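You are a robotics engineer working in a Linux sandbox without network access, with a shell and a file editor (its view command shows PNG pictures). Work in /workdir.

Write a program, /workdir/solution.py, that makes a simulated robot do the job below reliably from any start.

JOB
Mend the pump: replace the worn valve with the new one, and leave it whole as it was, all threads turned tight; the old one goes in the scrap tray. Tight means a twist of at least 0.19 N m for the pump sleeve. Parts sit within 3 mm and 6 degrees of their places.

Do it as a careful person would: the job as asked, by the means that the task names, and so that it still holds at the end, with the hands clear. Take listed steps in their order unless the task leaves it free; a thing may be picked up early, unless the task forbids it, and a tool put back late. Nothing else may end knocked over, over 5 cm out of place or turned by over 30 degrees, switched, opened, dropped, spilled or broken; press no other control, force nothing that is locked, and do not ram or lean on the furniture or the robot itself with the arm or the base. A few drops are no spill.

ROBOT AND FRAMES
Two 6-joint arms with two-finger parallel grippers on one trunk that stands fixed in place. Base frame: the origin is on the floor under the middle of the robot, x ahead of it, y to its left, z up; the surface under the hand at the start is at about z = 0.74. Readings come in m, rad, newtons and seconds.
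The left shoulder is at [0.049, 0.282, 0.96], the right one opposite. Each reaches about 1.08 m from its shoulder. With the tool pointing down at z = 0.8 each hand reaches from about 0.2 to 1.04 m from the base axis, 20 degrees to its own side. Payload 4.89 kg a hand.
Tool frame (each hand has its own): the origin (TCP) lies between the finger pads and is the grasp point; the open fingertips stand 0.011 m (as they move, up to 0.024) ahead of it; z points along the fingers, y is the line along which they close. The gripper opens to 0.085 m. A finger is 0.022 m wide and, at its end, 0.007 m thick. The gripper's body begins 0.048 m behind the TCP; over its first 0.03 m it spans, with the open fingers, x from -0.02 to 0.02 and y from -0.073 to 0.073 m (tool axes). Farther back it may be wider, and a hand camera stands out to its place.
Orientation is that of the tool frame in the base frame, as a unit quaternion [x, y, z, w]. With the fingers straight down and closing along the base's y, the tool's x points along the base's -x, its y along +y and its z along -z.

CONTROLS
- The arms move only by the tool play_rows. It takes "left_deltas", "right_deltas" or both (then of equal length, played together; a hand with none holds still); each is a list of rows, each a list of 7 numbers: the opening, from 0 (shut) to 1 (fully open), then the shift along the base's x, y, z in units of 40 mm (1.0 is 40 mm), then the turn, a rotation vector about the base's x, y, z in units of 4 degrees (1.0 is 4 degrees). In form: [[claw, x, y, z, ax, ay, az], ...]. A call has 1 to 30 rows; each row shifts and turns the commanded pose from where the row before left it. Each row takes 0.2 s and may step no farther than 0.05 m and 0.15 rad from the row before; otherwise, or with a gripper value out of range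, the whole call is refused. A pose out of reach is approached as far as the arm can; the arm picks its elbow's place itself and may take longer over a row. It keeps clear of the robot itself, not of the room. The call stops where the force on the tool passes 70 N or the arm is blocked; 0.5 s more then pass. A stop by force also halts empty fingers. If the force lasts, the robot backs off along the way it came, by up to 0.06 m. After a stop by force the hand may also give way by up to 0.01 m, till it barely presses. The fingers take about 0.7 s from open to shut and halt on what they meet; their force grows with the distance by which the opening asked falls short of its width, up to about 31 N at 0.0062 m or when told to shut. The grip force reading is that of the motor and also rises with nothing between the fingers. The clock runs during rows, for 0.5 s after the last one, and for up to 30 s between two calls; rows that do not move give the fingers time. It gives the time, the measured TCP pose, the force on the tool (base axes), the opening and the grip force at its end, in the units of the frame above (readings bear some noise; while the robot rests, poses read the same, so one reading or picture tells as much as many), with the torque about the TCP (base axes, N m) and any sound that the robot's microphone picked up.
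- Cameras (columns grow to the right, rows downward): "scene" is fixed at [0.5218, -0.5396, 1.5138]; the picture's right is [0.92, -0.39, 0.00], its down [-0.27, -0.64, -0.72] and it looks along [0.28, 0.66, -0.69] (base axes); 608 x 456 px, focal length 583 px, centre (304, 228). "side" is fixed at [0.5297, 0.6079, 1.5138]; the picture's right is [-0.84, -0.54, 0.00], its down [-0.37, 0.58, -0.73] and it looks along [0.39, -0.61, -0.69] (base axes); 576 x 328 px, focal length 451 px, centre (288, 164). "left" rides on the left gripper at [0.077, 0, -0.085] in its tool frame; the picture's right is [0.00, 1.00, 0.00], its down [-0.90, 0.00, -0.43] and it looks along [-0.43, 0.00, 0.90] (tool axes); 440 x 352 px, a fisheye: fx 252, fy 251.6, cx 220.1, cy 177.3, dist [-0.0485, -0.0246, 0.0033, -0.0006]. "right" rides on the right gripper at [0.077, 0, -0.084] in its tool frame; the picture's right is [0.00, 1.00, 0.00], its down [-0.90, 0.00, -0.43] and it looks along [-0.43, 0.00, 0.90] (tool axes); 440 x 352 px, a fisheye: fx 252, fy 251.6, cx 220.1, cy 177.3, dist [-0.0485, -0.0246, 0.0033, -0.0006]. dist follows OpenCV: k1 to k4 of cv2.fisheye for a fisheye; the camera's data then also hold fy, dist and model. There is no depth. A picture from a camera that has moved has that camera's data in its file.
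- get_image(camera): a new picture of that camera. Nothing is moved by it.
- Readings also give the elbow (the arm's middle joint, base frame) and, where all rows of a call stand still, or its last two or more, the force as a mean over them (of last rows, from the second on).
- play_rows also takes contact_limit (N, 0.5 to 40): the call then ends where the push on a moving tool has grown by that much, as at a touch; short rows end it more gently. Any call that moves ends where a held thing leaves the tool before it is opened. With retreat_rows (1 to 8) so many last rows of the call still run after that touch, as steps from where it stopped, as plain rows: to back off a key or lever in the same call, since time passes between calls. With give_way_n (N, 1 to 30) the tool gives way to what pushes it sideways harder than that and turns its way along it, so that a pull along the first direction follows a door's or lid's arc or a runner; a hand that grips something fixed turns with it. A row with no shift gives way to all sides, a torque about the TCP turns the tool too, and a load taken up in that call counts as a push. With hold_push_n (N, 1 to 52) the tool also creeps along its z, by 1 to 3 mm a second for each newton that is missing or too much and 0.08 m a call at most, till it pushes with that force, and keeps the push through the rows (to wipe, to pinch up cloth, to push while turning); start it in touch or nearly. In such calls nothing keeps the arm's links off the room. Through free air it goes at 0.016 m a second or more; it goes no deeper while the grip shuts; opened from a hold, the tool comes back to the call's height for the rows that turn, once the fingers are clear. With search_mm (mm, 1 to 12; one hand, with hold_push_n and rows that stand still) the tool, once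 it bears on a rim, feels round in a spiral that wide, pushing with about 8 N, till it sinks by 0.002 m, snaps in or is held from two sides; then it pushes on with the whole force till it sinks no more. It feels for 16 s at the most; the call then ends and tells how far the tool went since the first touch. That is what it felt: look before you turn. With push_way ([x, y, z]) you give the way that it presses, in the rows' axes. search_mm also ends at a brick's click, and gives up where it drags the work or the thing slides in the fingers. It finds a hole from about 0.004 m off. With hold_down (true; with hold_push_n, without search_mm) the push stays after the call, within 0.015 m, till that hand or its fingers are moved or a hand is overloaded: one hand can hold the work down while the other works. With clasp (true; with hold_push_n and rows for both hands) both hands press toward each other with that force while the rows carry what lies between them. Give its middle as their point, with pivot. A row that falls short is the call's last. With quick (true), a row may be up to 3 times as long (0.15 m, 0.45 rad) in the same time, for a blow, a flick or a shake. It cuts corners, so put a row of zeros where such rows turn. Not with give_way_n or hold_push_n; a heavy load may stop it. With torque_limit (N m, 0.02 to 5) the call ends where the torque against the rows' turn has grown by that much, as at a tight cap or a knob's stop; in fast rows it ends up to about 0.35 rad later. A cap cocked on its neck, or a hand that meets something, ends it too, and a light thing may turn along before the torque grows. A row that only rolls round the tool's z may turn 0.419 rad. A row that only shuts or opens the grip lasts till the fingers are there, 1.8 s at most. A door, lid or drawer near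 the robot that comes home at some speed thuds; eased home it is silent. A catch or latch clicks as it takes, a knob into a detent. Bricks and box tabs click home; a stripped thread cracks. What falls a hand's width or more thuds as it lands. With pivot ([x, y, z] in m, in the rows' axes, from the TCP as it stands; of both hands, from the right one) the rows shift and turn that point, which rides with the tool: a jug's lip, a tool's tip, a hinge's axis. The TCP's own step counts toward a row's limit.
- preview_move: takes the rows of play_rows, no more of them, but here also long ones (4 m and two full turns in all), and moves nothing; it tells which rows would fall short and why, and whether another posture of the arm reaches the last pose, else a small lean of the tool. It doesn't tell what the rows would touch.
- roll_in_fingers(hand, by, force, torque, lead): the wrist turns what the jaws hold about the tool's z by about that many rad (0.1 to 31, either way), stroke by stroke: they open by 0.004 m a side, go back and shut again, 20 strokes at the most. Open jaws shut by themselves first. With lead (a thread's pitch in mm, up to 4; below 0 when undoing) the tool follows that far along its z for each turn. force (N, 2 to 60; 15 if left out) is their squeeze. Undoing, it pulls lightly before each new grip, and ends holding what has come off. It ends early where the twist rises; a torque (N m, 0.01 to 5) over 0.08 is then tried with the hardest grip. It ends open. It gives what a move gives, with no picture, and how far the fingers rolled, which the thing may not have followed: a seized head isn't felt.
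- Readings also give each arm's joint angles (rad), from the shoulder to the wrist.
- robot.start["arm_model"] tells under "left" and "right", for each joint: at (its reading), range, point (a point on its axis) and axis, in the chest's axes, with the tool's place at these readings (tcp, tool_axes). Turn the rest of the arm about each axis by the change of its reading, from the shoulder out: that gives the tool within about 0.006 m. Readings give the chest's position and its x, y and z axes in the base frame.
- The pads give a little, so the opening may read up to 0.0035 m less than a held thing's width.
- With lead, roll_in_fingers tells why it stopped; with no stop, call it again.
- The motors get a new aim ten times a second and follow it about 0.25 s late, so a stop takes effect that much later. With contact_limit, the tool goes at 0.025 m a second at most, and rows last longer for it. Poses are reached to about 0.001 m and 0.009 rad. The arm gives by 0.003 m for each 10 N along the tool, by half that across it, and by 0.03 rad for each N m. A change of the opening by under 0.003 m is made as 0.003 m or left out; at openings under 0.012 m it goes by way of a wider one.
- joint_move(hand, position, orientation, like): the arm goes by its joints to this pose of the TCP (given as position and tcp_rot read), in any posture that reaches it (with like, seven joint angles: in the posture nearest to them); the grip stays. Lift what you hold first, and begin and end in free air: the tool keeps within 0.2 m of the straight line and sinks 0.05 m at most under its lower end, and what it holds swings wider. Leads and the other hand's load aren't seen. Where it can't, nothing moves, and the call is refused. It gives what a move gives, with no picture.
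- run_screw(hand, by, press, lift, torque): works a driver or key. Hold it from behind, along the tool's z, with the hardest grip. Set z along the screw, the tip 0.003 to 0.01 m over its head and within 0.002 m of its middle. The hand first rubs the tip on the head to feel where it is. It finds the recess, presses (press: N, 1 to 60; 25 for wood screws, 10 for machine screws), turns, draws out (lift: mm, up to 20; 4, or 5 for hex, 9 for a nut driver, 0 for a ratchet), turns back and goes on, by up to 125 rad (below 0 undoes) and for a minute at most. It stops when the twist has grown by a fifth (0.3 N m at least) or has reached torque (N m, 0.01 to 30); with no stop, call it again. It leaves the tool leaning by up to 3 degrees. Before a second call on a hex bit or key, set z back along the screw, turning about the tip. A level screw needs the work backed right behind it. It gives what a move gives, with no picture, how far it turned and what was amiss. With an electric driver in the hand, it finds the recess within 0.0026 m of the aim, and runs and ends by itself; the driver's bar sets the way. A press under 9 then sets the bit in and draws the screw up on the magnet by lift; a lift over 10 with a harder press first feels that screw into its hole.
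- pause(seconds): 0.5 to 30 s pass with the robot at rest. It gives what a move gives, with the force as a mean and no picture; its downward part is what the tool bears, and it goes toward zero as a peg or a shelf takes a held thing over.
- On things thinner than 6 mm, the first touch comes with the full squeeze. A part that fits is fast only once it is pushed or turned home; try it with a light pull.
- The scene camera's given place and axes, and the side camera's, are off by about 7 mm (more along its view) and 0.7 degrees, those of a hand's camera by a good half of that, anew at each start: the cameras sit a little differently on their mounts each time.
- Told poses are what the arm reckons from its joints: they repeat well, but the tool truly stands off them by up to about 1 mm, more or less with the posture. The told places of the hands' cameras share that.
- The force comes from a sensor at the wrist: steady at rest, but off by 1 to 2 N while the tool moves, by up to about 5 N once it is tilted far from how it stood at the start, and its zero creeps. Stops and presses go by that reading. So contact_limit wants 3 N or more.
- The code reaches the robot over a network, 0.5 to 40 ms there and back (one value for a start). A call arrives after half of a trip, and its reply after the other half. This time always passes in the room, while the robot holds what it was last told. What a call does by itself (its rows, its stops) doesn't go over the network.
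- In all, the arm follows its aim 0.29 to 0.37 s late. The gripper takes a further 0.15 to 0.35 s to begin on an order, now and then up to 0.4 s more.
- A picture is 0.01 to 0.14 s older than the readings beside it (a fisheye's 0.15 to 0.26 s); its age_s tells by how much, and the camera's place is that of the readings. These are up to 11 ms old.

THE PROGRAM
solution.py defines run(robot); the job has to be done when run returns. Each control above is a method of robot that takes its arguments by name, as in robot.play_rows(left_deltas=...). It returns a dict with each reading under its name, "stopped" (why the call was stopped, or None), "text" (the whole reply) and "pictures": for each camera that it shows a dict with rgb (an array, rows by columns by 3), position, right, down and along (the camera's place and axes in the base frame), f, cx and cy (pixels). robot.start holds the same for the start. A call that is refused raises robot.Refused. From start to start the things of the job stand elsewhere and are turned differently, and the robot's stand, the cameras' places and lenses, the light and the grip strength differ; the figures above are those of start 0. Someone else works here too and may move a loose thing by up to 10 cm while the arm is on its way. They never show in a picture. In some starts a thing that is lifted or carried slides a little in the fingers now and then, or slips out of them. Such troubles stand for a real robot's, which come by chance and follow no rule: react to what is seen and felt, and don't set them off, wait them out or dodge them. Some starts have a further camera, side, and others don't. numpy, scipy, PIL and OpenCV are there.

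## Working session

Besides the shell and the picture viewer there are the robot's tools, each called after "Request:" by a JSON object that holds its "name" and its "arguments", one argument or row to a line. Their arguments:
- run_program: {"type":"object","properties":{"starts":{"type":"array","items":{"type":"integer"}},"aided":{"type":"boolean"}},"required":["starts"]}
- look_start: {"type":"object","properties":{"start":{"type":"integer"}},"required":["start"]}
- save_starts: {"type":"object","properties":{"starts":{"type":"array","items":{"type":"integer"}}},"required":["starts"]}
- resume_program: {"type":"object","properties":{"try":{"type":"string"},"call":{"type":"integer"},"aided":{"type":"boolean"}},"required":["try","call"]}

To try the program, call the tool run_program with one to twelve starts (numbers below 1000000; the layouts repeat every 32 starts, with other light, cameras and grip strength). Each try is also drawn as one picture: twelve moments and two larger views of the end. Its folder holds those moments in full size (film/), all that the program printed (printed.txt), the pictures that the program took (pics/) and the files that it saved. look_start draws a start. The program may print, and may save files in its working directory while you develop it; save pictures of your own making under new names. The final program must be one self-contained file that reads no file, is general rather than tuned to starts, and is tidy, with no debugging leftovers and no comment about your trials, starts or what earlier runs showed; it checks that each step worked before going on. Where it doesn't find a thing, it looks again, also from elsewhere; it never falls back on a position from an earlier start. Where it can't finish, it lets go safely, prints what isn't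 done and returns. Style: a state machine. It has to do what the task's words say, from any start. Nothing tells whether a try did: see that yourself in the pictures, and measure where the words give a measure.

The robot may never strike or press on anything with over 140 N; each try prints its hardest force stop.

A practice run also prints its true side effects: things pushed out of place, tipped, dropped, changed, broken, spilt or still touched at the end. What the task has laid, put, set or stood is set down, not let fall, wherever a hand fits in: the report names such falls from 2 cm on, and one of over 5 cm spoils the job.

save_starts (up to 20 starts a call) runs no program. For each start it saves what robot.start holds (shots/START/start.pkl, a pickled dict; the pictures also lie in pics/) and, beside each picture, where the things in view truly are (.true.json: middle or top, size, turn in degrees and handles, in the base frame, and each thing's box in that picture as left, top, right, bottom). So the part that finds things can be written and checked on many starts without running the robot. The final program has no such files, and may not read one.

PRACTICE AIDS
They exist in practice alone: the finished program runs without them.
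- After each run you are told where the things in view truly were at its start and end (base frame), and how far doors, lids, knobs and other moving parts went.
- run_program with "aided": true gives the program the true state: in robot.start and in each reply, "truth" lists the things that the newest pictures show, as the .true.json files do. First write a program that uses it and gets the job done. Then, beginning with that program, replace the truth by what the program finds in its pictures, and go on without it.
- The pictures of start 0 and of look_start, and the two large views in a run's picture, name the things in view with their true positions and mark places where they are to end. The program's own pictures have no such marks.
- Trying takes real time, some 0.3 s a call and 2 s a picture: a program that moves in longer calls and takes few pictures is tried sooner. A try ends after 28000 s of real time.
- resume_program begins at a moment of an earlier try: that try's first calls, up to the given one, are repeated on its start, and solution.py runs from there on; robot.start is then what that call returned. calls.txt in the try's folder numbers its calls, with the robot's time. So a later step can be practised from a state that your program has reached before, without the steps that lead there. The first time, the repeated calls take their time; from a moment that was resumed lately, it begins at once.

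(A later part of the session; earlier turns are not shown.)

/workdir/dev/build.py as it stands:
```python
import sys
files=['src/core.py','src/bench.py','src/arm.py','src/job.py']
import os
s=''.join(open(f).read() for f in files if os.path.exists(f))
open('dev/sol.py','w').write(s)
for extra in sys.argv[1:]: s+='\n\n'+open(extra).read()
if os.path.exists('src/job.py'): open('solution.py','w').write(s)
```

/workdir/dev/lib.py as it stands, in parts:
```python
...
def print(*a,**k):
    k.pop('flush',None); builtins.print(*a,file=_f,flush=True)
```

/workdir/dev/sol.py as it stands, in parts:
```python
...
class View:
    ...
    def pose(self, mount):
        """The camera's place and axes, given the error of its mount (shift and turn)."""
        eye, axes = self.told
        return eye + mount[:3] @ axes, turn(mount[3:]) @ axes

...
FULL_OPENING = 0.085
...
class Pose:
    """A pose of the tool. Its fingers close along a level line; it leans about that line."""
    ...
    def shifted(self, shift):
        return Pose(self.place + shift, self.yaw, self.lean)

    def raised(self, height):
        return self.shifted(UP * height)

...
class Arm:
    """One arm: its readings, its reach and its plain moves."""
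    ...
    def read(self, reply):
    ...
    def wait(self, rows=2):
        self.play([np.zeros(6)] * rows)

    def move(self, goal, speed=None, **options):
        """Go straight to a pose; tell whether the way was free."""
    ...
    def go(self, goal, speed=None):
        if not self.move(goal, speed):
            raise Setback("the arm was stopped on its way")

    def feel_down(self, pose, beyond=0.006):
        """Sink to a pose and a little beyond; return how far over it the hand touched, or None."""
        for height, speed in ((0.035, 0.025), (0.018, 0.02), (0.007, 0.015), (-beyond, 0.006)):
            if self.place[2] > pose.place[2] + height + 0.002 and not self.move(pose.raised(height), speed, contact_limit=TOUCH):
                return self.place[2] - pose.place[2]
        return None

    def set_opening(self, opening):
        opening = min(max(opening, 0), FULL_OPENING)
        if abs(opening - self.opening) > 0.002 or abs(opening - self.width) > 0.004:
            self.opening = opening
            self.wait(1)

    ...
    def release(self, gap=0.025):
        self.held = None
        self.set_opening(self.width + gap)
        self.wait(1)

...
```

```bash
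cd /workdir && cat runs/011_start0/log.txt | cut -c1-220 | head -120; grep -n "roll" runs/011_start0/calls.txt | head; sed -n 205,240p runs/011_start0/calls.txt
```

```text
== survey None None t=0 call 0
   furniture [0.7895 0.106  0.74  ] [ 0.722 -0.131  0.74 ] (array([1.138, 0.141, 0.74 ]), -85) None
== measure None None t=8 call 10
   pump True [0.7904 0.099  0.74  ] mount [-2.8, 1.9, 1.4, 0.3, -2.5, -2.7] err [0.4, -1.0]
   furniture [0.79040499 0.0990138  0.74      ] [ 0.722 -0.131  0.74 ] (array([1.134, 0.138, 0.74 ]), -85) [1.133, 0.139, 0.873]
== search new valve None t=32 call 25
   identify True [0.963 0.068 0.751] at [0.9557, 0.0715, 0.757] tilt 0 az -180 err [1.7, -0.5, 0.0] truetilt 0
== take_off pump sleeve aside t=43 call 34
   plan left aside [0.79  0.099 0.861] yaw 0 lean 0
   take True 0.0559 [-0.4, -0.0, 50.0] y -0.8
   stop: roll_in_fingers it has come off its thread and is still held
   roll [0.79   0.1002 0.8741] yaw 139 0.0559
== set_down pump sleeve aside t=123 call 42
   feel -5.8 off [0.3, 0.3] F [0.6, -0.4, 0.7] w 0.0559 yaw 0 lean -0 [0.651, 0.1, 0.771]
   track True at [0.6508, 0.0999, 0.771] tilt 0 az -180 err [-0.2, -0.1, -0.0] truetilt 0
== take_off pump plunger aside t=143 call 54
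   plan left aside [0.79  0.099 0.896] yaw 0 lean 0
   take True 0.0365 [-0.2, -0.0, 37.7] y -0.5
== set_down pump plunger aside t=153 call 61
   feel -0.9 off [0.0, 0.3] F [0.3, 0.1, 0.8] w 0.036 yaw 0 lean 0 [0.79, 0.26, 0.757]
   track True at [0.7898, 0.2596, 0.757] tilt 0 az -180 err [-0.2, -0.4, 0.0] truetilt 0
== take_off pump bellows aside t=169 call 73
   plan left aside [0.79  0.099 0.861] yaw 0 lean 0
   take True 0.0379 [0.3, -0.0, 42.4] y -0.3
== set_down pump bellows aside t=182 call 82
   feel 0.1 off [0.0, -0.1] F [0.7, -0.1, 0.7] w 0.0379 yaw 0 lean 0 [0.67, 0.22, 0.763]
   track True at [0.6713, 0.2195, 0.763] tilt 0 az -0 err [1.3, -0.5, 0.0] truetilt 0
== take_off valve guide aside t=197 call 94
   plan left aside [0.79  0.099 0.853] yaw 0 lean 0
   take True 0.0209 [-0.4, -0.0, 38.2] y -0.1
== set_down valve guide aside t=208 call 101
   feel 0.1 off [0.0, -0.2] F [0.6, -0.2, 0.5] w 0.0209 yaw 0 lean 0 [0.629, -0.01, 0.754]
   track True at [0.6308, -0.0107, 0.754] tilt 0 az 180 err [1.8, -0.7, -0.0] truetilt 0
== take_off worn valve tray t=224 call 113
   plan left tray [0.79  0.099 0.855] yaw 0 lean 0
   take True 0.0101 [1.1, 0.0, 43.5] y 0.6
== set_down worn valve tray t=235 call 120
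   tray True [ 0.724 -0.131  0.74 ] [0.724, -0.129, 0.751]
   feel -0.7 off [0.3, -0.5] F [0.8, -0.2, 1.2] w 0.0101 yaw 0 lean 0 [0.722, -0.132, 0.761]
   track True at [0.7232, -0.1322, 0.761] tilt 0 az -180 err [1.2, -0.2, -0.0] truetilt 0
== pick_up new valve pump t=252 call 134
   plan left aside [0.95  0.075 0.783] yaw -30 lean -20
   track True at [0.9557, 0.0711, 0.757] tilt 0 az -180 err [1.7, -0.9, 0.0] truetilt 0
   track True at [0.9562, 0.0707, 0.757] tilt 0 az 0 err [2.2, -1.3, 0.0] truetilt 0
   take True 0.0101 [8.4, 0.0, 42.4] y 1.2
== set_down new valve pump t=266 call 145
   feel -0.4 off [-0.2, -0.0] F [0.9, -1.1, 0.8] w 0.0101 yaw 0 lean -20 [0.578, 0.18, 0.757]
   track True at [0.5792, 0.1793, 0.757] tilt 0 az -180 err [1.2, -0.7, 0.0] truetilt 0
== pick_up new valve pump t=285 call 157
   plan left pump [0.579 0.179 0.784] yaw 0 lean 0
   track True at [0.5788, 0.1792, 0.757] tilt 0 az -180 err [0.8, -0.8, 0.0] truetilt 0
   track True at [0.5791, 0.1792, 0.757] tilt 0 az -180 err [1.1, -0.8, 0.0] truetilt 0
   take True 0.0101 [0.2, -0.0, 43.0] y -0.7
== put_in new valve pump t=296 call 166
   feel -0.1 off [0.6, 0.2] F [0.5, -0.3, 1.5] w 0.0101 yaw 0 lean -0 [0.789, 0.099, 0.828]
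== check_seat new valve pump t=311 call 176
   feel -1.2 off [-0.2, -0.1] F [-0.7, 0.1, 2.4] w 0.0 yaw 0 lean 0 [0.789, 0.1, 0.827]
== pick_up valve guide pump t=320 call 181
   plan left pump [ 0.631 -0.011  0.778] yaw 0 lean 0
   track True at [0.6311, -0.0106, 0.754] tilt 0 az 180 err [2.1, -0.6, -0.0] truetilt 0
   track True at [0.6315, -0.0106, 0.754] tilt 0 az -0 err [2.5, -0.6, -0.0] truetilt 0
   take True 0.0209 [-0.4, 0.0, 38.6] y 0.2
== put_in valve guide pump t=332 call 190
   feel 11.8 off [0.8, 0.6] F [0.0, -0.2, 0.4] w 0.0209 yaw 0 lean -0 [0.789, 0.099, 0.841]
   feel -0.0 off [-0.2, 0.4] F [0.8, -0.4, 1.4] w 0.0209 yaw 0 lean -0 [0.789, 0.099, 0.829]
== check_seat valve guide pump t=353 call 203
   feel 0.2 off [0.5, 0.6] F [0.2, 0.0, 2.2] w 0.0149 yaw 0 lean 0 [0.789, 0.099, 0.829]
== pick_up pump bellows pump t=361 call 208
   plan left pump [0.671 0.22  0.783] yaw 0 lean 0
   track True at [0.6709, 0.2194, 0.763] tilt 0 az -0 err [0.9, -0.6, 0.0] truetilt 0
   track True at [0.671, 0.2191, 0.763] tilt 0 az -0 err [1.0, -0.9, 0.0] truetilt 0
   take True 0.0379 [-0.1, -0.0, 43.2] y -0.5
== put_in pump bellows pump t=372 call 217
   feel 0.2 off [0.1, 0.3] F [0.3, -0.4, 1.5] w 0.0379 yaw 0 lean 0 [0.789, 0.099, 0.842]
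== check_seat pump bellows pump t=387 call 227
   feel 0.4 off [-0.0, -0.5] F [0.5, -0.2, 1.7] w 0.024 yaw 0 lean 0 [0.79, 0.099, 0.842]
== pick_up pump plunger pump t=395 call 232
   plan left pump [0.79  0.26  0.778] yaw 0 lean 0
   track True at [0.7903, 0.2592, 0.757] tilt 0 az 0 err [0.3, -0.8, 0.0] truetilt 0
   track True at [0.7899, 0.2593, 0.757] tilt 0 az -0 err [-0.1, -0.7, -0.0] truetilt 0
   take True 0.036 [0.3, 0.0, 37.5] y 0.5
== put_in pump plunger pump t=407 call 241
   feel 0.1 off [0.5, -0.0] F [0.5, -0.3, 1.5] w 0.036 yaw 0 lean -0 [0.791, 0.099, 0.875]
== check_seat pump plunger pump t=421 call 250
   feel 0.8 off [0.5, -0.1] F [0.1, -0.2, 2.2] w 0.0139 yaw 0 lean 0 [0.791, 0.099, 0.875]
== pick_up pump sleeve pump t=429 call 255
   plan left pump [0.651 0.1   0.79 ] yaw 0 lean 0
   track True at [0.6512, 0.0999, 0.771] tilt 0 az 180 err [0.2, -0.1, -0.0] truetilt 0
   track True at [0.6514, 0.1002, 0.771] tilt 0 az 180 err [0.4, 0.2, -0.0] truetilt 0
   take True 0.0559 [-0.4, 0.0, 50.1] y 0.6
== put_in pump sleeve pump t=441 call 264
   feel 0.8 off [0.3, 0.8] F [0.5, -0.1, 1.4] w 0.0559 yaw 0 lean -0 [0.79, 0.1, 0.848]
== screw_on pump sleeve pump t=455 call 272
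   stop: roll_in_fingers the twist at the wrist rose to the torque asked for
   roll [0.7904 0.0996 0.8639] yaw -21 0.0701
== check_seat pump sleeve pump t=523 call 276
   feel 0.8 off [0.2, 0.3] F [0.0, -0.3, 2.5] w 0.0437 yaw 0 lean 0 [0.79, 0.1, 0.842]
== tighten pump sleeve None t=531 call 281
   stop: roll_in_fingers the twist at the wrist rose to the torque asked for
   roll [0.7898 0.1    0.8611] yaw -27 0.0691
== tighten pump sleeve None t=576 call 303
   stop: roll_in_fingers the twist at the wrist rose to the torque asked for
   roll [0.7905 0.0994 0.8623] yaw -24 0.0696
== tighten pump sleeve None t=621 call 325
   stop: roll_in_fingers the twist at the wrist rose to the torque asked for
   roll [0.7905 0.0998 0.8623] yaw -25 0.0696
== tighten pump sleeve None t=666 call 347
   stop: roll_in_fingers the twist at the wrist rose to the torque asked for
   roll [0.7904 0.0997 0.8604] yaw -24 0.0696
== tighten pump sleeve None t=711 call 369
   stop: roll_in_fingers the twist at the wrist rose to the torque asked for
   roll [0.791  0.0995 0.8605] yaw -24 0.0696
== tighten pump sleeve None t=757 call 391
   stop: roll_in_fingers the twist at the wrist rose to the torque asked for
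   roll [0.7896 0.1001 0.861 ] yaw -26 0.0696
== tighten pump sleeve None t=802 call 413
   stop: roll_in_fingers the twist at the wrist rose to the torque asked for
   roll [0.7906 0.0997 0.861 ] yaw -23 0.0701
== tighten pump sleeve None t=848 call 435
   stop: roll_in_fingers the twist at the wrist rose to the torque asked for
41:41 120.3 s roll_in_fingers
273:273 519.4 s roll_in_fingers
300:300 573.0 s roll_in_fingers
322:322 617.8 s roll_in_fingers
344:344 662.2 s roll_in_fingers
366:366 707.5 s roll_in_fingers
388:388 753.3 s roll_in_fingers
410:410 799.0 s roll_in_fingers
432:432 844.2 s roll_in_fingers
454:454 888.6 s roll_in_fingers
205 355.8 s play_rows
206 357.3 s play_rows
207 359.7 s play_rows
208 360.8 s play_rows
209 362.5 s play_rows
210 363.6 s play_rows
211 363.6 s get_image
212 367.0 s play_rows
213 368.1 s play_rows
214 368.1 s get_image
215 369.6 s play_rows
216 370.5 s play_rows
217 372.0 s play_rows
218 373.8 s play_rows
219 376.2 s play_rows
220 377.1 s play_rows
221 378.4 s play_rows
222 379.9 s play_rows
223 381.4 s play_rows
224 383.9 s play_rows
225 385.2 s play_rows
226 386.1 s play_rows
227 387.1 s play_rows
228 388.7 s play_rows
229 390.4 s play_rows
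230 391.9 s play_rows
231 394.4 s play_rows
232 395.4 s play_rows
233 397.2 s play_rows
234 398.3 s play_rows
235 398.3 s get_image
236 401.5 s play_rows
237 402.6 s play_rows
238 402.6 s get_image
239 404.6 s play_rows
240 405.5 s play_rows
```

```bash
cd /workdir && cat > dev/x_tight.py <<'EOF'
def run(robot):
    arm = Arm(robot, "left")
    f = open('log.txt','w')
    def P(*a): print(*a, file=f, flush=True)
    P(arm.place, np.degrees(arm.pose.yaw), arm.width)
    arm.opening = FULL_OPENING
    arm.wait(3)
    arm.move(Pose(np.array([0.7904,0.099,0.861])), 0.025, contact_limit=8)
    arm.wait()
    P('slack', arm.twist)
    arm.set_opening(0); arm.wait(2)
    P('shut', arm.twist, arm.width, np.degrees(arm.pose.yaw))
    for k in range(14):
        r = robot.play_rows(left_deltas=[[0,0,0,0,0,0,-0.2]]*2+[[0]*7]*2); arm.read(r)
        P(k, round(arm.twist,3), round(np.degrees(arm.pose.yaw),2), r['left_grip_force'], r['left_wrist_force'], r.get('stopped'))
    r = robot.get_image(camera='left'); P([t for t in r['truth'] if t['name']=='pump sleeve'])
    arm.release()
    P('open', arm.twist, np.degrees(arm.pose.yaw))
    r = robot.get_image(camera='left'); P([t for t in r['truth'] if t['name']=='pump sleeve'])
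    r = robot.roll_in_fingers(hand='left', by=3, force=30, lead=3, torque=0.5); P(r['text'])
    r = robot.get_image(camera='left'); P([t for t in r['truth'] if t['name']=='pump sleeve'])
EOF
python3 dev/build.py dev/x_tight.py
```

```text
(no output)
```

Request:
{"name": "resume_program", "arguments": {
  "try": "runs/011_start0",
  "call": 281,
  "aided": true
}}

```text
start 0: the program ran to its end; ended at 579 s after 25 calls; force stops 0; side effects: none; picture: runs/012_start0/film.png
truly, at the start (base frame, m): new valve middle [0.954, 0.072, 0.757], turned 80.0 degrees; pump plunger middle [0.79, 0.1, 0.875], turned -90.0 degrees; pump sleeve middle [0.79, 0.1, 0.842], turned -90.0 degrees; scrap tray top [0.724, -0.129, 0.744], turned -38.0 degrees; scrap tray middle [0.724, -0.129, 0.751], turned -38.0 degrees
truly, at the end (base frame, m): new valve middle [0.79, 0.099, 0.828], turned 110.0 degrees; pump plunger middle [0.79, 0.099, 0.875], turned -99.0 degrees; pump sleeve middle [0.79, 0.1, 0.842], turned -88.0 degrees; worn valve middle [0.722, -0.132, 0.761], turned -90.0 degrees; scrap tray top [0.724, -0.129, 0.744], turned -38.0 degrees; scrap tray middle [0.724, -0.129, 0.751], turned -38.0 degrees; pump leaflet middle [1.133, 0.139, 0.873], turned -84.0 degrees
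```

```bash
cd /workdir && cat runs/012_start0/log.txt; cat runs/012_start0/printed.txt
```

```text
[0.7901 0.0985 0.9549] -0.11470611204379476 0.0432
slack -0.0003607153107009609
shut 0.010398873219155277 0.0559 0.34331529187763904
0 -0.459 -0.46 31.3 [1.0, 3.0, 3.1] None
1 -0.66 -1.95 30.5 [-1.4, 2.9, 3.3] None
2 -0.67 -3.32 30.7 [-4.0, 4.3, 1.7] None
3 -0.63 -4.93 30.3 [-3.5, 1.9, 1.5] None
4 -0.509 -6.88 30.1 [-1.8, 3.9, 1.6] None
5 -0.5 -8.49 29.5 [-1.1, 3.7, 1.8] None
6 -0.46 -9.98 28.8 [-0.8, 3.2, 1.2] None
7 -0.68 -11.48 28.5 [-0.6, 2.9, 0.9] None
8 -0.79 -12.63 28.2 [-2.0, 3.9, 1.7] None
9 -1.0 -13.67 29.0 [-4.0, 4.0, 1.2] None
10 -1.06 -15.17 29.5 [-0.5, 2.8, 1.6] None
11 -1.069 -16.8 29.7 [-0.5, 3.0, 1.7] None
12 -0.84 -18.76 30.3 [-0.9, 3.2, 1.4] None
13 -0.829 -20.73 30.3 [-2.1, 4.0, 2.0] None
[{'name': 'pump sleeve', 'centre': [0.79, 0.1, 0.842], 'size': [0.056, 0.056, 0.062], 'yaw': -91.0, 'tilt': 0, 'foot_top_z': [0.811, 0.873]}]
open 0.00033989225415543276 -20.62055647462802
[{'name': 'pump sleeve', 'centre': [0.79, 0.1, 0.842], 'size': [0.056, 0.056, 0.062], 'yaw': -91.0, 'tilt': 0, 'foot_top_z': [0.811, 0.873]}]
time_s: 578.6
left_position: [0.7892, 0.1003, 0.8622]
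left_tcp_rot: [0.251, 0.968, 0.002, -0.003]
left_wrist_force: [0.5, -0.4, 0.5]
left_mean force: [0.71, -0.3, 0.72]
left_ft_torque: [0.04, 0.06, 0.01]
left_gripper_width: 0.0691
left_grip_force: 0.0
left_joint angles: [0.244, 0.848, 0.0, 1.077, 1.918, 1.574, -0.262]
left_elbow: [0.368, 0.336, 1.2409]
right_position: [0.4501, -0.3799, 1.1597]
right_tcp_rot: [-0.002, 0.989, 0.0, 0.146]
right_wrist_force: [-0.1, 0.7, -0.2]
right_mean force: [-0.13, 0.61, -0.32]
right_ft_torque: [-0.12, -0.05, -0.09]
right_gripper_width: 0.0852
right_grip_force: 0.2
right_joint angles: [-0.304, -0.473, 0.0, 1.979, 1.785, 1.485, -0.295]
right_elbow: [-0.123, -0.3551, 1.3381]
chest position: [0.0, -0.0001, 0.96]
chest axes: [[1.0, 0.0, 0.0], [0.0, 1.0, 0.0], [0.0, 0.0, 1.0]]
fingers rolled: 0.087
strokes: 2
stopped: the twist at the wrist rose to the torque asked for
[{'name': 'pump sleeve', 'centre': [0.79, 0.1, 0.842], 'size': [0.056, 0.056, 0.062], 'yaw': -88.0, 'tilt': 0, 'foot_top_z': [0.811, 0.873]}]
```

```bash
cd /workdir && cat > dev/x_tight.py <<'EOF'
def run(robot):
    arm = Arm(robot, "left")
    f = open('log.txt','w')
    def P(*a): print(*a, file=f, flush=True)
    def T():
        r = robot.get_image(camera='left'); return [(t['yaw'], t['centre'][2]) for t in r['truth'] if t['name']=='pump sleeve']
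    arm.opening = FULL_OPENING
    arm.wait(3)
    arm.move(Pose(np.array([0.7904,0.099,0.96])))
    arm.move(Pose(np.array([0.7904,0.099,0.861])), 0.025, contact_limit=8)
    arm.wait()
    P('slack', arm.twist, T())
    arm.set_opening(0); arm.wait(2)
    P('shut', arm.twist, arm.width, np.degrees(arm.pose.yaw), T())
    for step, n in ((0.05,10),(0.2,8),(0.5,6),(-0.5,5),(-0.2,14)):
        for k in range(n):
            r = robot.play_rows(left_deltas=[[0,0,0,0,0,0,step]]*2+[[0]*7]*2); arm.read(r)
            P(step, round(arm.twist,3), round(np.degrees(arm.pose.yaw),2), T())
            if arm.twist < -0.55: break
    arm.release()
    P('open', arm.twist, np.degrees(arm.pose.yaw), T())
    arm.set_opening(0); arm.wait(2)
    for step, n in ((0.05,10),(0.2,8)):
        for k in range(n):
            r = robot.play_rows(left_deltas=[[0,0,0,0,0,0,step]]*2+[[0]*7]*2); arm.read(r)
            P(step, round(arm.twist,3), round(np.degrees(arm.pose.yaw),2), T())
EOF
python3 dev/build.py dev/x_tight.py
```

```text
(no output)
```

Request:
{"name": "resume_program", "arguments": {
  "try": "runs/011_start0",
  "call": 281,
  "aided": true
}}

```text
start 0: the program ran to its end; ended at 640 s after 135 calls; force stops 0; side effects: pump sleeve is still touched; picture: runs/013_start0/film.png
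truly, at the start (base frame, m): new valve middle [0.954, 0.072, 0.757], turned 80.0 degrees; pump plunger middle [0.79, 0.1, 0.875], turned -90.0 degrees; pump sleeve middle [0.79, 0.1, 0.842], turned -90.0 degrees; scrap tray top [0.724, -0.129, 0.744], turned -38.0 degrees; scrap tray middle [0.724, -0.129, 0.751], turned -38.0 degrees
truly, at the end (base frame, m): pump plunger middle [0.79, 0.099, 0.875], turned -99.0 degrees; pump sleeve middle [0.79, 0.1, 0.843], turned -75.0 degrees; worn valve middle [0.722, -0.132, 0.761], turned -90.0 degrees; scrap tray top [0.724, -0.129, 0.744], turned -38.0 degrees; scrap tray middle [0.724, -0.129, 0.751], turned -38.0 degrees; pump leaflet middle [1.133, 0.139, 0.873], turned -84.0 degrees
```

Request:
{"name": "resume_program", "arguments": {
  "try": "runs/011_start0",
  "call": 25,
  "aided": true
}}

```text
start 0: the program ran to its end; ended at 141 s after 135 calls; force stops 0; side effects: pump sleeve is still touched; picture: runs/014_start0/film.png
truly, at the start (base frame, m): new valve middle [0.954, 0.072, 0.757], turned 80.0 degrees; pump plunger middle [0.79, 0.1, 0.875], turned -90.0 degrees; pump sleeve middle [0.79, 0.1, 0.842], turned -90.0 degrees; scrap tray top [0.724, -0.129, 0.744], turned -38.0 degrees; scrap tray middle [0.724, -0.129, 0.751], turned -38.0 degrees
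truly, at the end (base frame, m): new valve middle [0.954, 0.072, 0.757], turned 80.0 degrees; pump plunger middle [0.79, 0.1, 0.875], turned -90.0 degrees; pump sleeve middle [0.79, 0.1, 0.843], turned -75.0 degrees; scrap tray top [0.724, -0.129, 0.744], turned -38.0 degrees; scrap tray middle [0.724, -0.129, 0.751], turned -38.0 degrees; pump leaflet middle [1.133, 0.139, 0.873], turned -84.0 degrees
```

```bash
cd /workdir && paste runs/013_start0/log.txt runs/014_start0/log.txt | column -t -s $'\t' | cut -c1-170
```

```text
bash: column: command not found
```

```bash
cd /workdir && paste runs/013_start0/log.txt runs/014_start0/log.txt | cut -c1-170
```

```text
slack -0.019481728810610225 [(-91.0, 0.842)]	slack -0.00019999960000080004 [(-90.0, 0.842)]
shut 0.0009793184549939903 0.0559 -0.34308783033354534 [(-91.0, 0.842)]	shut 0.020438075181173018 0.0559 0.11493621395879247 [(-90.0, 0.842)]
0.05 0.241 -0.23 [(-91.0, 0.842)]	0.05 0.021 0.11 [(-90.0, 0.842)]
0.05 0.22 -0.23 [(-91.0, 0.842)]	0.05 0.251 0.12 [(-90.0, 0.842)]
0.05 0.34 0.23 [(-90.0, 0.842)]	0.05 0.351 0.57 [(-90.0, 0.842)]
0.05 0.331 0.69 [(-90.0, 0.842)]	0.05 0.241 0.69 [(-90.0, 0.842)]
0.05 0.331 1.15 [(-89.0, 0.842)]	0.05 0.363 1.03 [(-89.0, 0.842)]
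0.05 0.341 1.49 [(-89.0, 0.842)]	0.05 0.34 1.49 [(-89.0, 0.842)]
0.05 0.33 1.95 [(-88.0, 0.842)]	0.05 0.34 1.95 [(-88.0, 0.842)]
0.05 0.34 2.41 [(-88.0, 0.842)]	0.05 0.32 2.52 [(-88.0, 0.842)]
0.05 0.341 2.75 [(-88.0, 0.842)]	0.05 0.353 2.87 [(-87.0, 0.842)]
0.05 0.351 3.21 [(-87.0, 0.842)]	0.05 0.34 3.32 [(-87.0, 0.842)]
0.2 0.331 4.7 [(-86.0, 0.842)]	0.2 0.35 4.82 [(-86.0, 0.842)]
0.2 0.321 6.31 [(-84.0, 0.842)]	0.2 0.353 6.31 [(-84.0, 0.842)]
0.2 0.291 8.26 [(-82.0, 0.842)]	0.2 0.32 8.15 [(-82.0, 0.842)]
0.2 0.28 9.64 [(-81.0, 0.842)]	0.2 0.272 9.76 [(-81.0, 0.842)]
0.2 0.261 11.25 [(-79.0, 0.842)]	0.2 0.27 11.37 [(-79.0, 0.842)]
0.2 0.221 12.86 [(-78.0, 0.843)]	0.2 0.21 12.86 [(-78.0, 0.843)]
0.2 0.211 14.36 [(-76.0, 0.843)]	0.2 0.223 14.48 [(-76.0, 0.843)]
0.2 0.19 16.1 [(-74.0, 0.843)]	0.2 0.222 16.1 [(-75.0, 0.843)]
0.5 0.14 20.28 [(-70.0, 0.843)]	0.5 0.163 20.51 [(-70.0, 0.843)]
0.5 0.07 24.24 [(-66.0, 0.843)]	0.5 0.102 24.38 [(-66.0, 0.843)]
0.5 0.04 28.24 [(-62.0, 0.843)]	0.5 0.062 28.49 [(-62.0, 0.843)]
0.5 0.03 32.52 [(-58.0, 0.843)]	0.5 0.062 32.63 [(-58.0, 0.843)]
0.5 0.04 36.36 [(-54.0, 0.843)]	0.5 0.052 36.36 [(-54.0, 0.843)]
0.5 0.031 40.5 [(-50.0, 0.843)]	0.5 0.052 40.6 [(-50.0, 0.843)]
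-0.5 -0.039 36.73 [(-54.0, 0.843)]	-0.5 -0.038 36.98 [(-54.0, 0.843)]
-0.5 -0.06 32.77 [(-58.0, 0.843)]	-0.5 -0.027 32.99 [(-58.0, 0.843)]
-0.5 -0.05 28.82 [(-62.0, 0.843)]	-0.5 -0.018 29.08 [(-62.0, 0.843)]
-0.5 -0.079 24.96 [(-65.0, 0.843)]	-0.5 -0.067 24.96 [(-66.0, 0.843)]
-0.5 -0.13 20.87 [(-69.0, 0.843)]	-0.5 -0.121 21.09 [(-69.0, 0.843)]
-0.2 -0.16 19.11 [(-71.0, 0.843)]	-0.2 -0.152 19.59 [(-71.0, 0.843)]
-0.2 -0.169 17.95 [(-72.0, 0.843)]	-0.2 -0.19 17.83 [(-73.0, 0.843)]
-0.2 -0.2 16.33 [(-74.0, 0.843)]	-0.2 -0.21 16.33 [(-74.0, 0.843)]
-0.2 -0.22 14.82 [(-76.0, 0.843)]	-0.2 -0.22 14.71 [(-76.0, 0.843)]
-0.2 -0.24 13.21 [(-77.0, 0.843)]	-0.2 -0.24 13.33 [(-77.0, 0.843)]
-0.2 -0.25 11.59 [(-79.0, 0.843)]	-0.2 -0.25 11.71 [(-79.0, 0.842)]
-0.2 -0.269 10.1 [(-80.0, 0.842)]	-0.2 -0.27 10.21 [(-80.0, 0.842)]
-0.2 -0.299 8.26 [(-82.0, 0.842)]	-0.2 -0.3 8.26 [(-82.0, 0.842)]
-0.2 -0.299 6.65 [(-84.0, 0.842)]	-0.2 -0.32 7.0 [(-83.0, 0.842)]
-0.2 -0.328 5.16 [(-85.0, 0.842)]	-0.2 -0.34 5.39 [(-85.0, 0.842)]
-0.2 -0.348 3.79 [(-86.0, 0.842)]	-0.2 -0.34 3.67 [(-87.0, 0.842)]
-0.2 -0.348 1.95 [(-88.0, 0.842)]	-0.2 -0.339 2.06 [(-88.0, 0.842)]
-0.2 -0.338 0.35 [(-90.0, 0.842)]	-0.2 -0.349 0.46 [(-90.0, 0.842)]
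-0.2 -0.379 -1.03 [(-91.0, 0.842)]	-0.2 -0.589 -0.57 [(-90.0, 0.842)]
open -0.009880511544952135 -1.8328504982924148 [(-91.0, 0.842)]	open 0.00011521591987274667 -1.6034978950480503 [(-90.0, 0.842)]
0.05 -0.009 -1.72 [(-91.0, 0.842)]	0.05 0.03 -1.6 [(-90.0, 0.842)]
0.05 0.281 -1.72 [(-91.0, 0.842)]	0.05 0.21 -1.37 [(-90.0, 0.842)]
0.05 0.33 -1.15 [(-91.0, 0.842)]	0.05 0.303 -1.15 [(-90.0, 0.842)]
0.05 0.34 -0.8 [(-90.0, 0.842)]	0.05 0.319 -0.69 [(-90.0, 0.842)]
0.05 0.34 -0.46 [(-90.0, 0.842)]	0.05 0.363 -0.34 [(-89.0, 0.842)]
0.05 0.341 0.0 [(-89.0, 0.842)]	0.05 0.349 0.12 [(-89.0, 0.842)]
0.05 0.34 0.46 [(-89.0, 0.842)]	0.05 0.363 0.57 [(-88.0, 0.842)]
0.05 0.341 0.92 [(-89.0, 0.842)]	0.05 0.35 1.03 [(-88.0, 0.842)]
0.05 0.331 0.92 [(-89.0, 0.842)]	0.05 0.229 1.15 [(-88.0, 0.842)]
0.05 0.33 1.26 [(-88.0, 0.842)]	0.05 0.353 1.61 [(-88.0, 0.842)]
0.2 0.32 2.98 [(-86.0, 0.842)]	0.2 0.353 3.32 [(-86.0, 0.842)]
0.2 0.33 4.7 [(-85.0, 0.842)]	0.2 0.363 5.05 [(-84.0, 0.842)]
0.2 0.301 6.31 [(-83.0, 0.842)]	0.2 0.32 6.54 [(-83.0, 0.842)]
0.2 0.28 8.26 [(-81.0, 0.842)]	0.2 0.3 8.26 [(-81.0, 0.842)]
0.2 0.27 9.87 [(-80.0, 0.842)]	0.2 0.272 9.64 [(-80.0, 0.842)]
0.2 0.23 11.48 [(-78.0, 0.843)]	0.2 0.274 11.37 [(-78.0, 0.842)]
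0.2 0.2 13.1 [(-76.0, 0.843)]	0.2 0.243 12.97 [(-77.0, 0.843)]
0.2 0.191 14.82 [(-75.0, 0.843)]	0.2 0.223 14.71 [(-75.0, 0.843)]
```

```bash
cd /workdir && cat > dev/x_search.py <<'EOF'
def run(robot):
    arm = Arm(robot, "left")
    f = open('log.txt','w')
    def P(*a): print(*a, file=f, flush=True)
    def T():
        r = robot.get_image(camera='left'); return [(t['name'][-5:],t['centre'], t['tilt']) for t in r['truth'] if t['name'] in ('valve guide','new valve')]
    arm.opening = 0
    arm.go(arm.pose.raised(0.12),0.1)
    seat = Pose(np.array([0.7904-0.001,0.099,0.853]))
    arm.go(seat.raised(0.06),0.1)
    for off in ([0,0,0],[0.0015,0,0],[-0.0015,0,0],[0,0.0015,0],[0,-0.0015,0],[0.003,0,0],[0,0.003,0],[-0.003,0,0],[0,-0.003,0]):
        p = seat.shifted(np.array(off))
        arm.go(p.raised(0.04),0.03)
        t = arm.feel_down(p)
        P('off',off,'touch',t and round(t*1000,1),np.round((arm.place-seat.place)*1000,1),arm.width,T())
        if t is not None and t>0.005:
            r = robot.play_rows(left_deltas=[[0]*7]*2, hold_push_n=8, search_mm=4); arm.read(r)
            P('   search', r['time_s'], np.round((arm.place-seat.place)*1000,1), r['left_wrist_force'], arm.width, r['text'].split('chest axes')[1].split('\n',1)[1:], T())
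        arm.go(arm.pose.raised(0.035),0.03)
EOF
python3 dev/build.py dev/x_search.py
```

```text
(no output)
```

Request:
{"name": "resume_program", "arguments": {
  "try": "runs/011_start0",
  "call": 190,
  "aided": true
}}

```text
start 0: the program ran to its end; ended at 454 s after 65 calls; force stops 0; side effects: pump guide is still touched; picture: runs/015_start0/film.png
truly, at the start (base frame, m): new valve middle [0.954, 0.072, 0.757], turned 80.0 degrees; pump plunger middle [0.79, 0.1, 0.875], turned -90.0 degrees; pump sleeve middle [0.79, 0.1, 0.842], turned -90.0 degrees; scrap tray top [0.724, -0.129, 0.744], turned -38.0 degrees; scrap tray middle [0.724, -0.129, 0.751], turned -38.0 degrees
truly, at the end (base frame, m): new valve middle [0.789, 0.1, 0.828], turned 121.0 degrees; valve guide middle [0.79, 0.099, 0.864], turned -87.0 degrees; pump bellows middle [0.67, 0.22, 0.763], turned -105.0 degrees; pump plunger middle [0.789, 0.261, 0.757], turned -100.0 degrees; pump sleeve middle [0.651, 0.1, 0.771], turned -90.0 degrees; worn valve middle [0.721, -0.131, 0.761], turned -90.0 degrees; scrap tray top [0.724, -0.129, 0.744], turned -38.0 degrees; scrap tray middle [0.724, -0.129, 0.751], turned -38.0 degrees; pump leaflet middle [1.133, 0.139, 0.873], turned -84.0 degrees
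```

```bash
cd /workdir && cat runs/015_start0/log.txt runs/015_start0/printed.txt
```

```text
off [0, 0, 0] touch 26.7 [ 0.5  0.3 26.7] 0.0209 [('valve', [0.789, 0.1, 0.828], 2), ('guide', [0.788, 0.099, 0.854], 0)]
   search 349.5 [2.6 2.1 1.8] [0.2, -1.1, 3.3] 0.0209 ['stopped in row 2 (left hand): it sank and bears again, or is held from two sides; the commanded pose is now the measured one'] [('valve', [0.79, 0.1, 0.828], 0), ('guide', [0.79, 0.101, 0.829], 1)]
off [0.0015, 0, 0] touch 1.9 [2.2 0.1 1.9] 0.0209 [('valve', [0.79, 0.1, 0.828], 0), ('guide', [0.79, 0.099, 0.829], 1)]
off [-0.0015, 0, 0] touch 31.1 [-1.8 -0.3 31.1] 0.0209 [('valve', [0.79, 0.1, 0.828], 0), ('guide', [0.786, 0.099, 0.858], 1)]
   search 372.4 [2.3 0.7 1.7] [0.5, -0.4, 1.8] 0.0209 ['stopped in row 2 (left hand): it sank and bears again, or is held from two sides; the commanded pose is now the measured one'] [('valve', [0.79, 0.1, 0.828], 0), ('guide', [0.79, 0.1, 0.829], 0)]
off [0, 0.0015, 0] touch 27.4 [ 0.4  1.5 27.4] 0.0209 [('valve', [0.789, 0.1, 0.828], 2), ('guide', [0.788, 0.1, 0.855], 1)]
   search 382.1 [2.2 0.6 1.3] [0.3, 0.4, 2.0] 0.0209 ['stopped in row 2 (left hand): it sank and bears again, or is held from two sides; the commanded pose is now the measured one'] [('valve', [0.789, 0.1, 0.828], 0), ('guide', [0.79, 0.1, 0.829], 0)]
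off [0, -0.0015, 0] touch 27.0 [ 0.9 -1.5 27. ] 0.0209 [('valve', [0.789, 0.099, 0.829], 3), ('guide', [0.788, 0.098, 0.855], 1)]
   search 396.6 [2.3 0.8 0.9] [0.7, 0.0, 2.2] 0.0209 ['stopped in row 2 (left hand): it sank and bears again, or is held from two sides; the commanded pose is now the measured one'] [('valve', [0.79, 0.1, 0.828], 0), ('guide', [0.79, 0.1, 0.829], 0)]
off [0.003, 0, 0] touch 1.4 [3.  0.3 1.4] 0.0209 [('valve', [0.79, 0.1, 0.828], 1), ('guide', [0.79, 0.099, 0.829], 1)]
off [0, 0.003, 0] touch 28.8 [-0.2  2.8 28.8] 0.0209 [('valve', [0.789, 0.1, 0.829], 3), ('guide', [0.787, 0.102, 0.857], 1)]
   search 419.6 [2.5 0.5 0.8] [0.6, -0.3, 1.8] 0.0209 ['stopped in row 2 (left hand): it sank and bears again, or is held from two sides; the commanded pose is now the measured one'] [('valve', [0.79, 0.1, 0.828], 0), ('guide', [0.79, 0.099, 0.829], 0)]
off [-0.003, 0, 0] touch 30.3 [-2.6  0.  30.3] 0.0209 [('valve', [0.789, 0.1, 0.828], 0), ('guide', [0.785, 0.099, 0.859], 1)]
   search 437.4 [1.5 1.  0.6] [1.3, -0.4, 1.9] 0.0209 ['stopped in row 2 (left hand): it sank and bears again, or is held from two sides; the commanded pose is now the measured one'] [('valve', [0.79, 0.1, 0.828], 1), ('guide', [0.789, 0.1, 0.829], 1)]
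off [0, -0.003, 0] touch 28.6 [ 0.4 -3.2 28.6] 0.0209 [('valve', [0.79, 0.099, 0.828], 2), ('guide', [0.788, 0.096, 0.858], 2)]
   search 451.9 [ 2.1 -0.2  0. ] [1.1, -0.5, 2.1] 0.0209 ['stopped in row 2 (left hand): it sank and bears again, or is held from two sides; the commanded pose is now the measured one'] [('valve', [0.789, 0.1, 0.828], 0), ('guide', [0.79, 0.099, 0.829], 0)]
```

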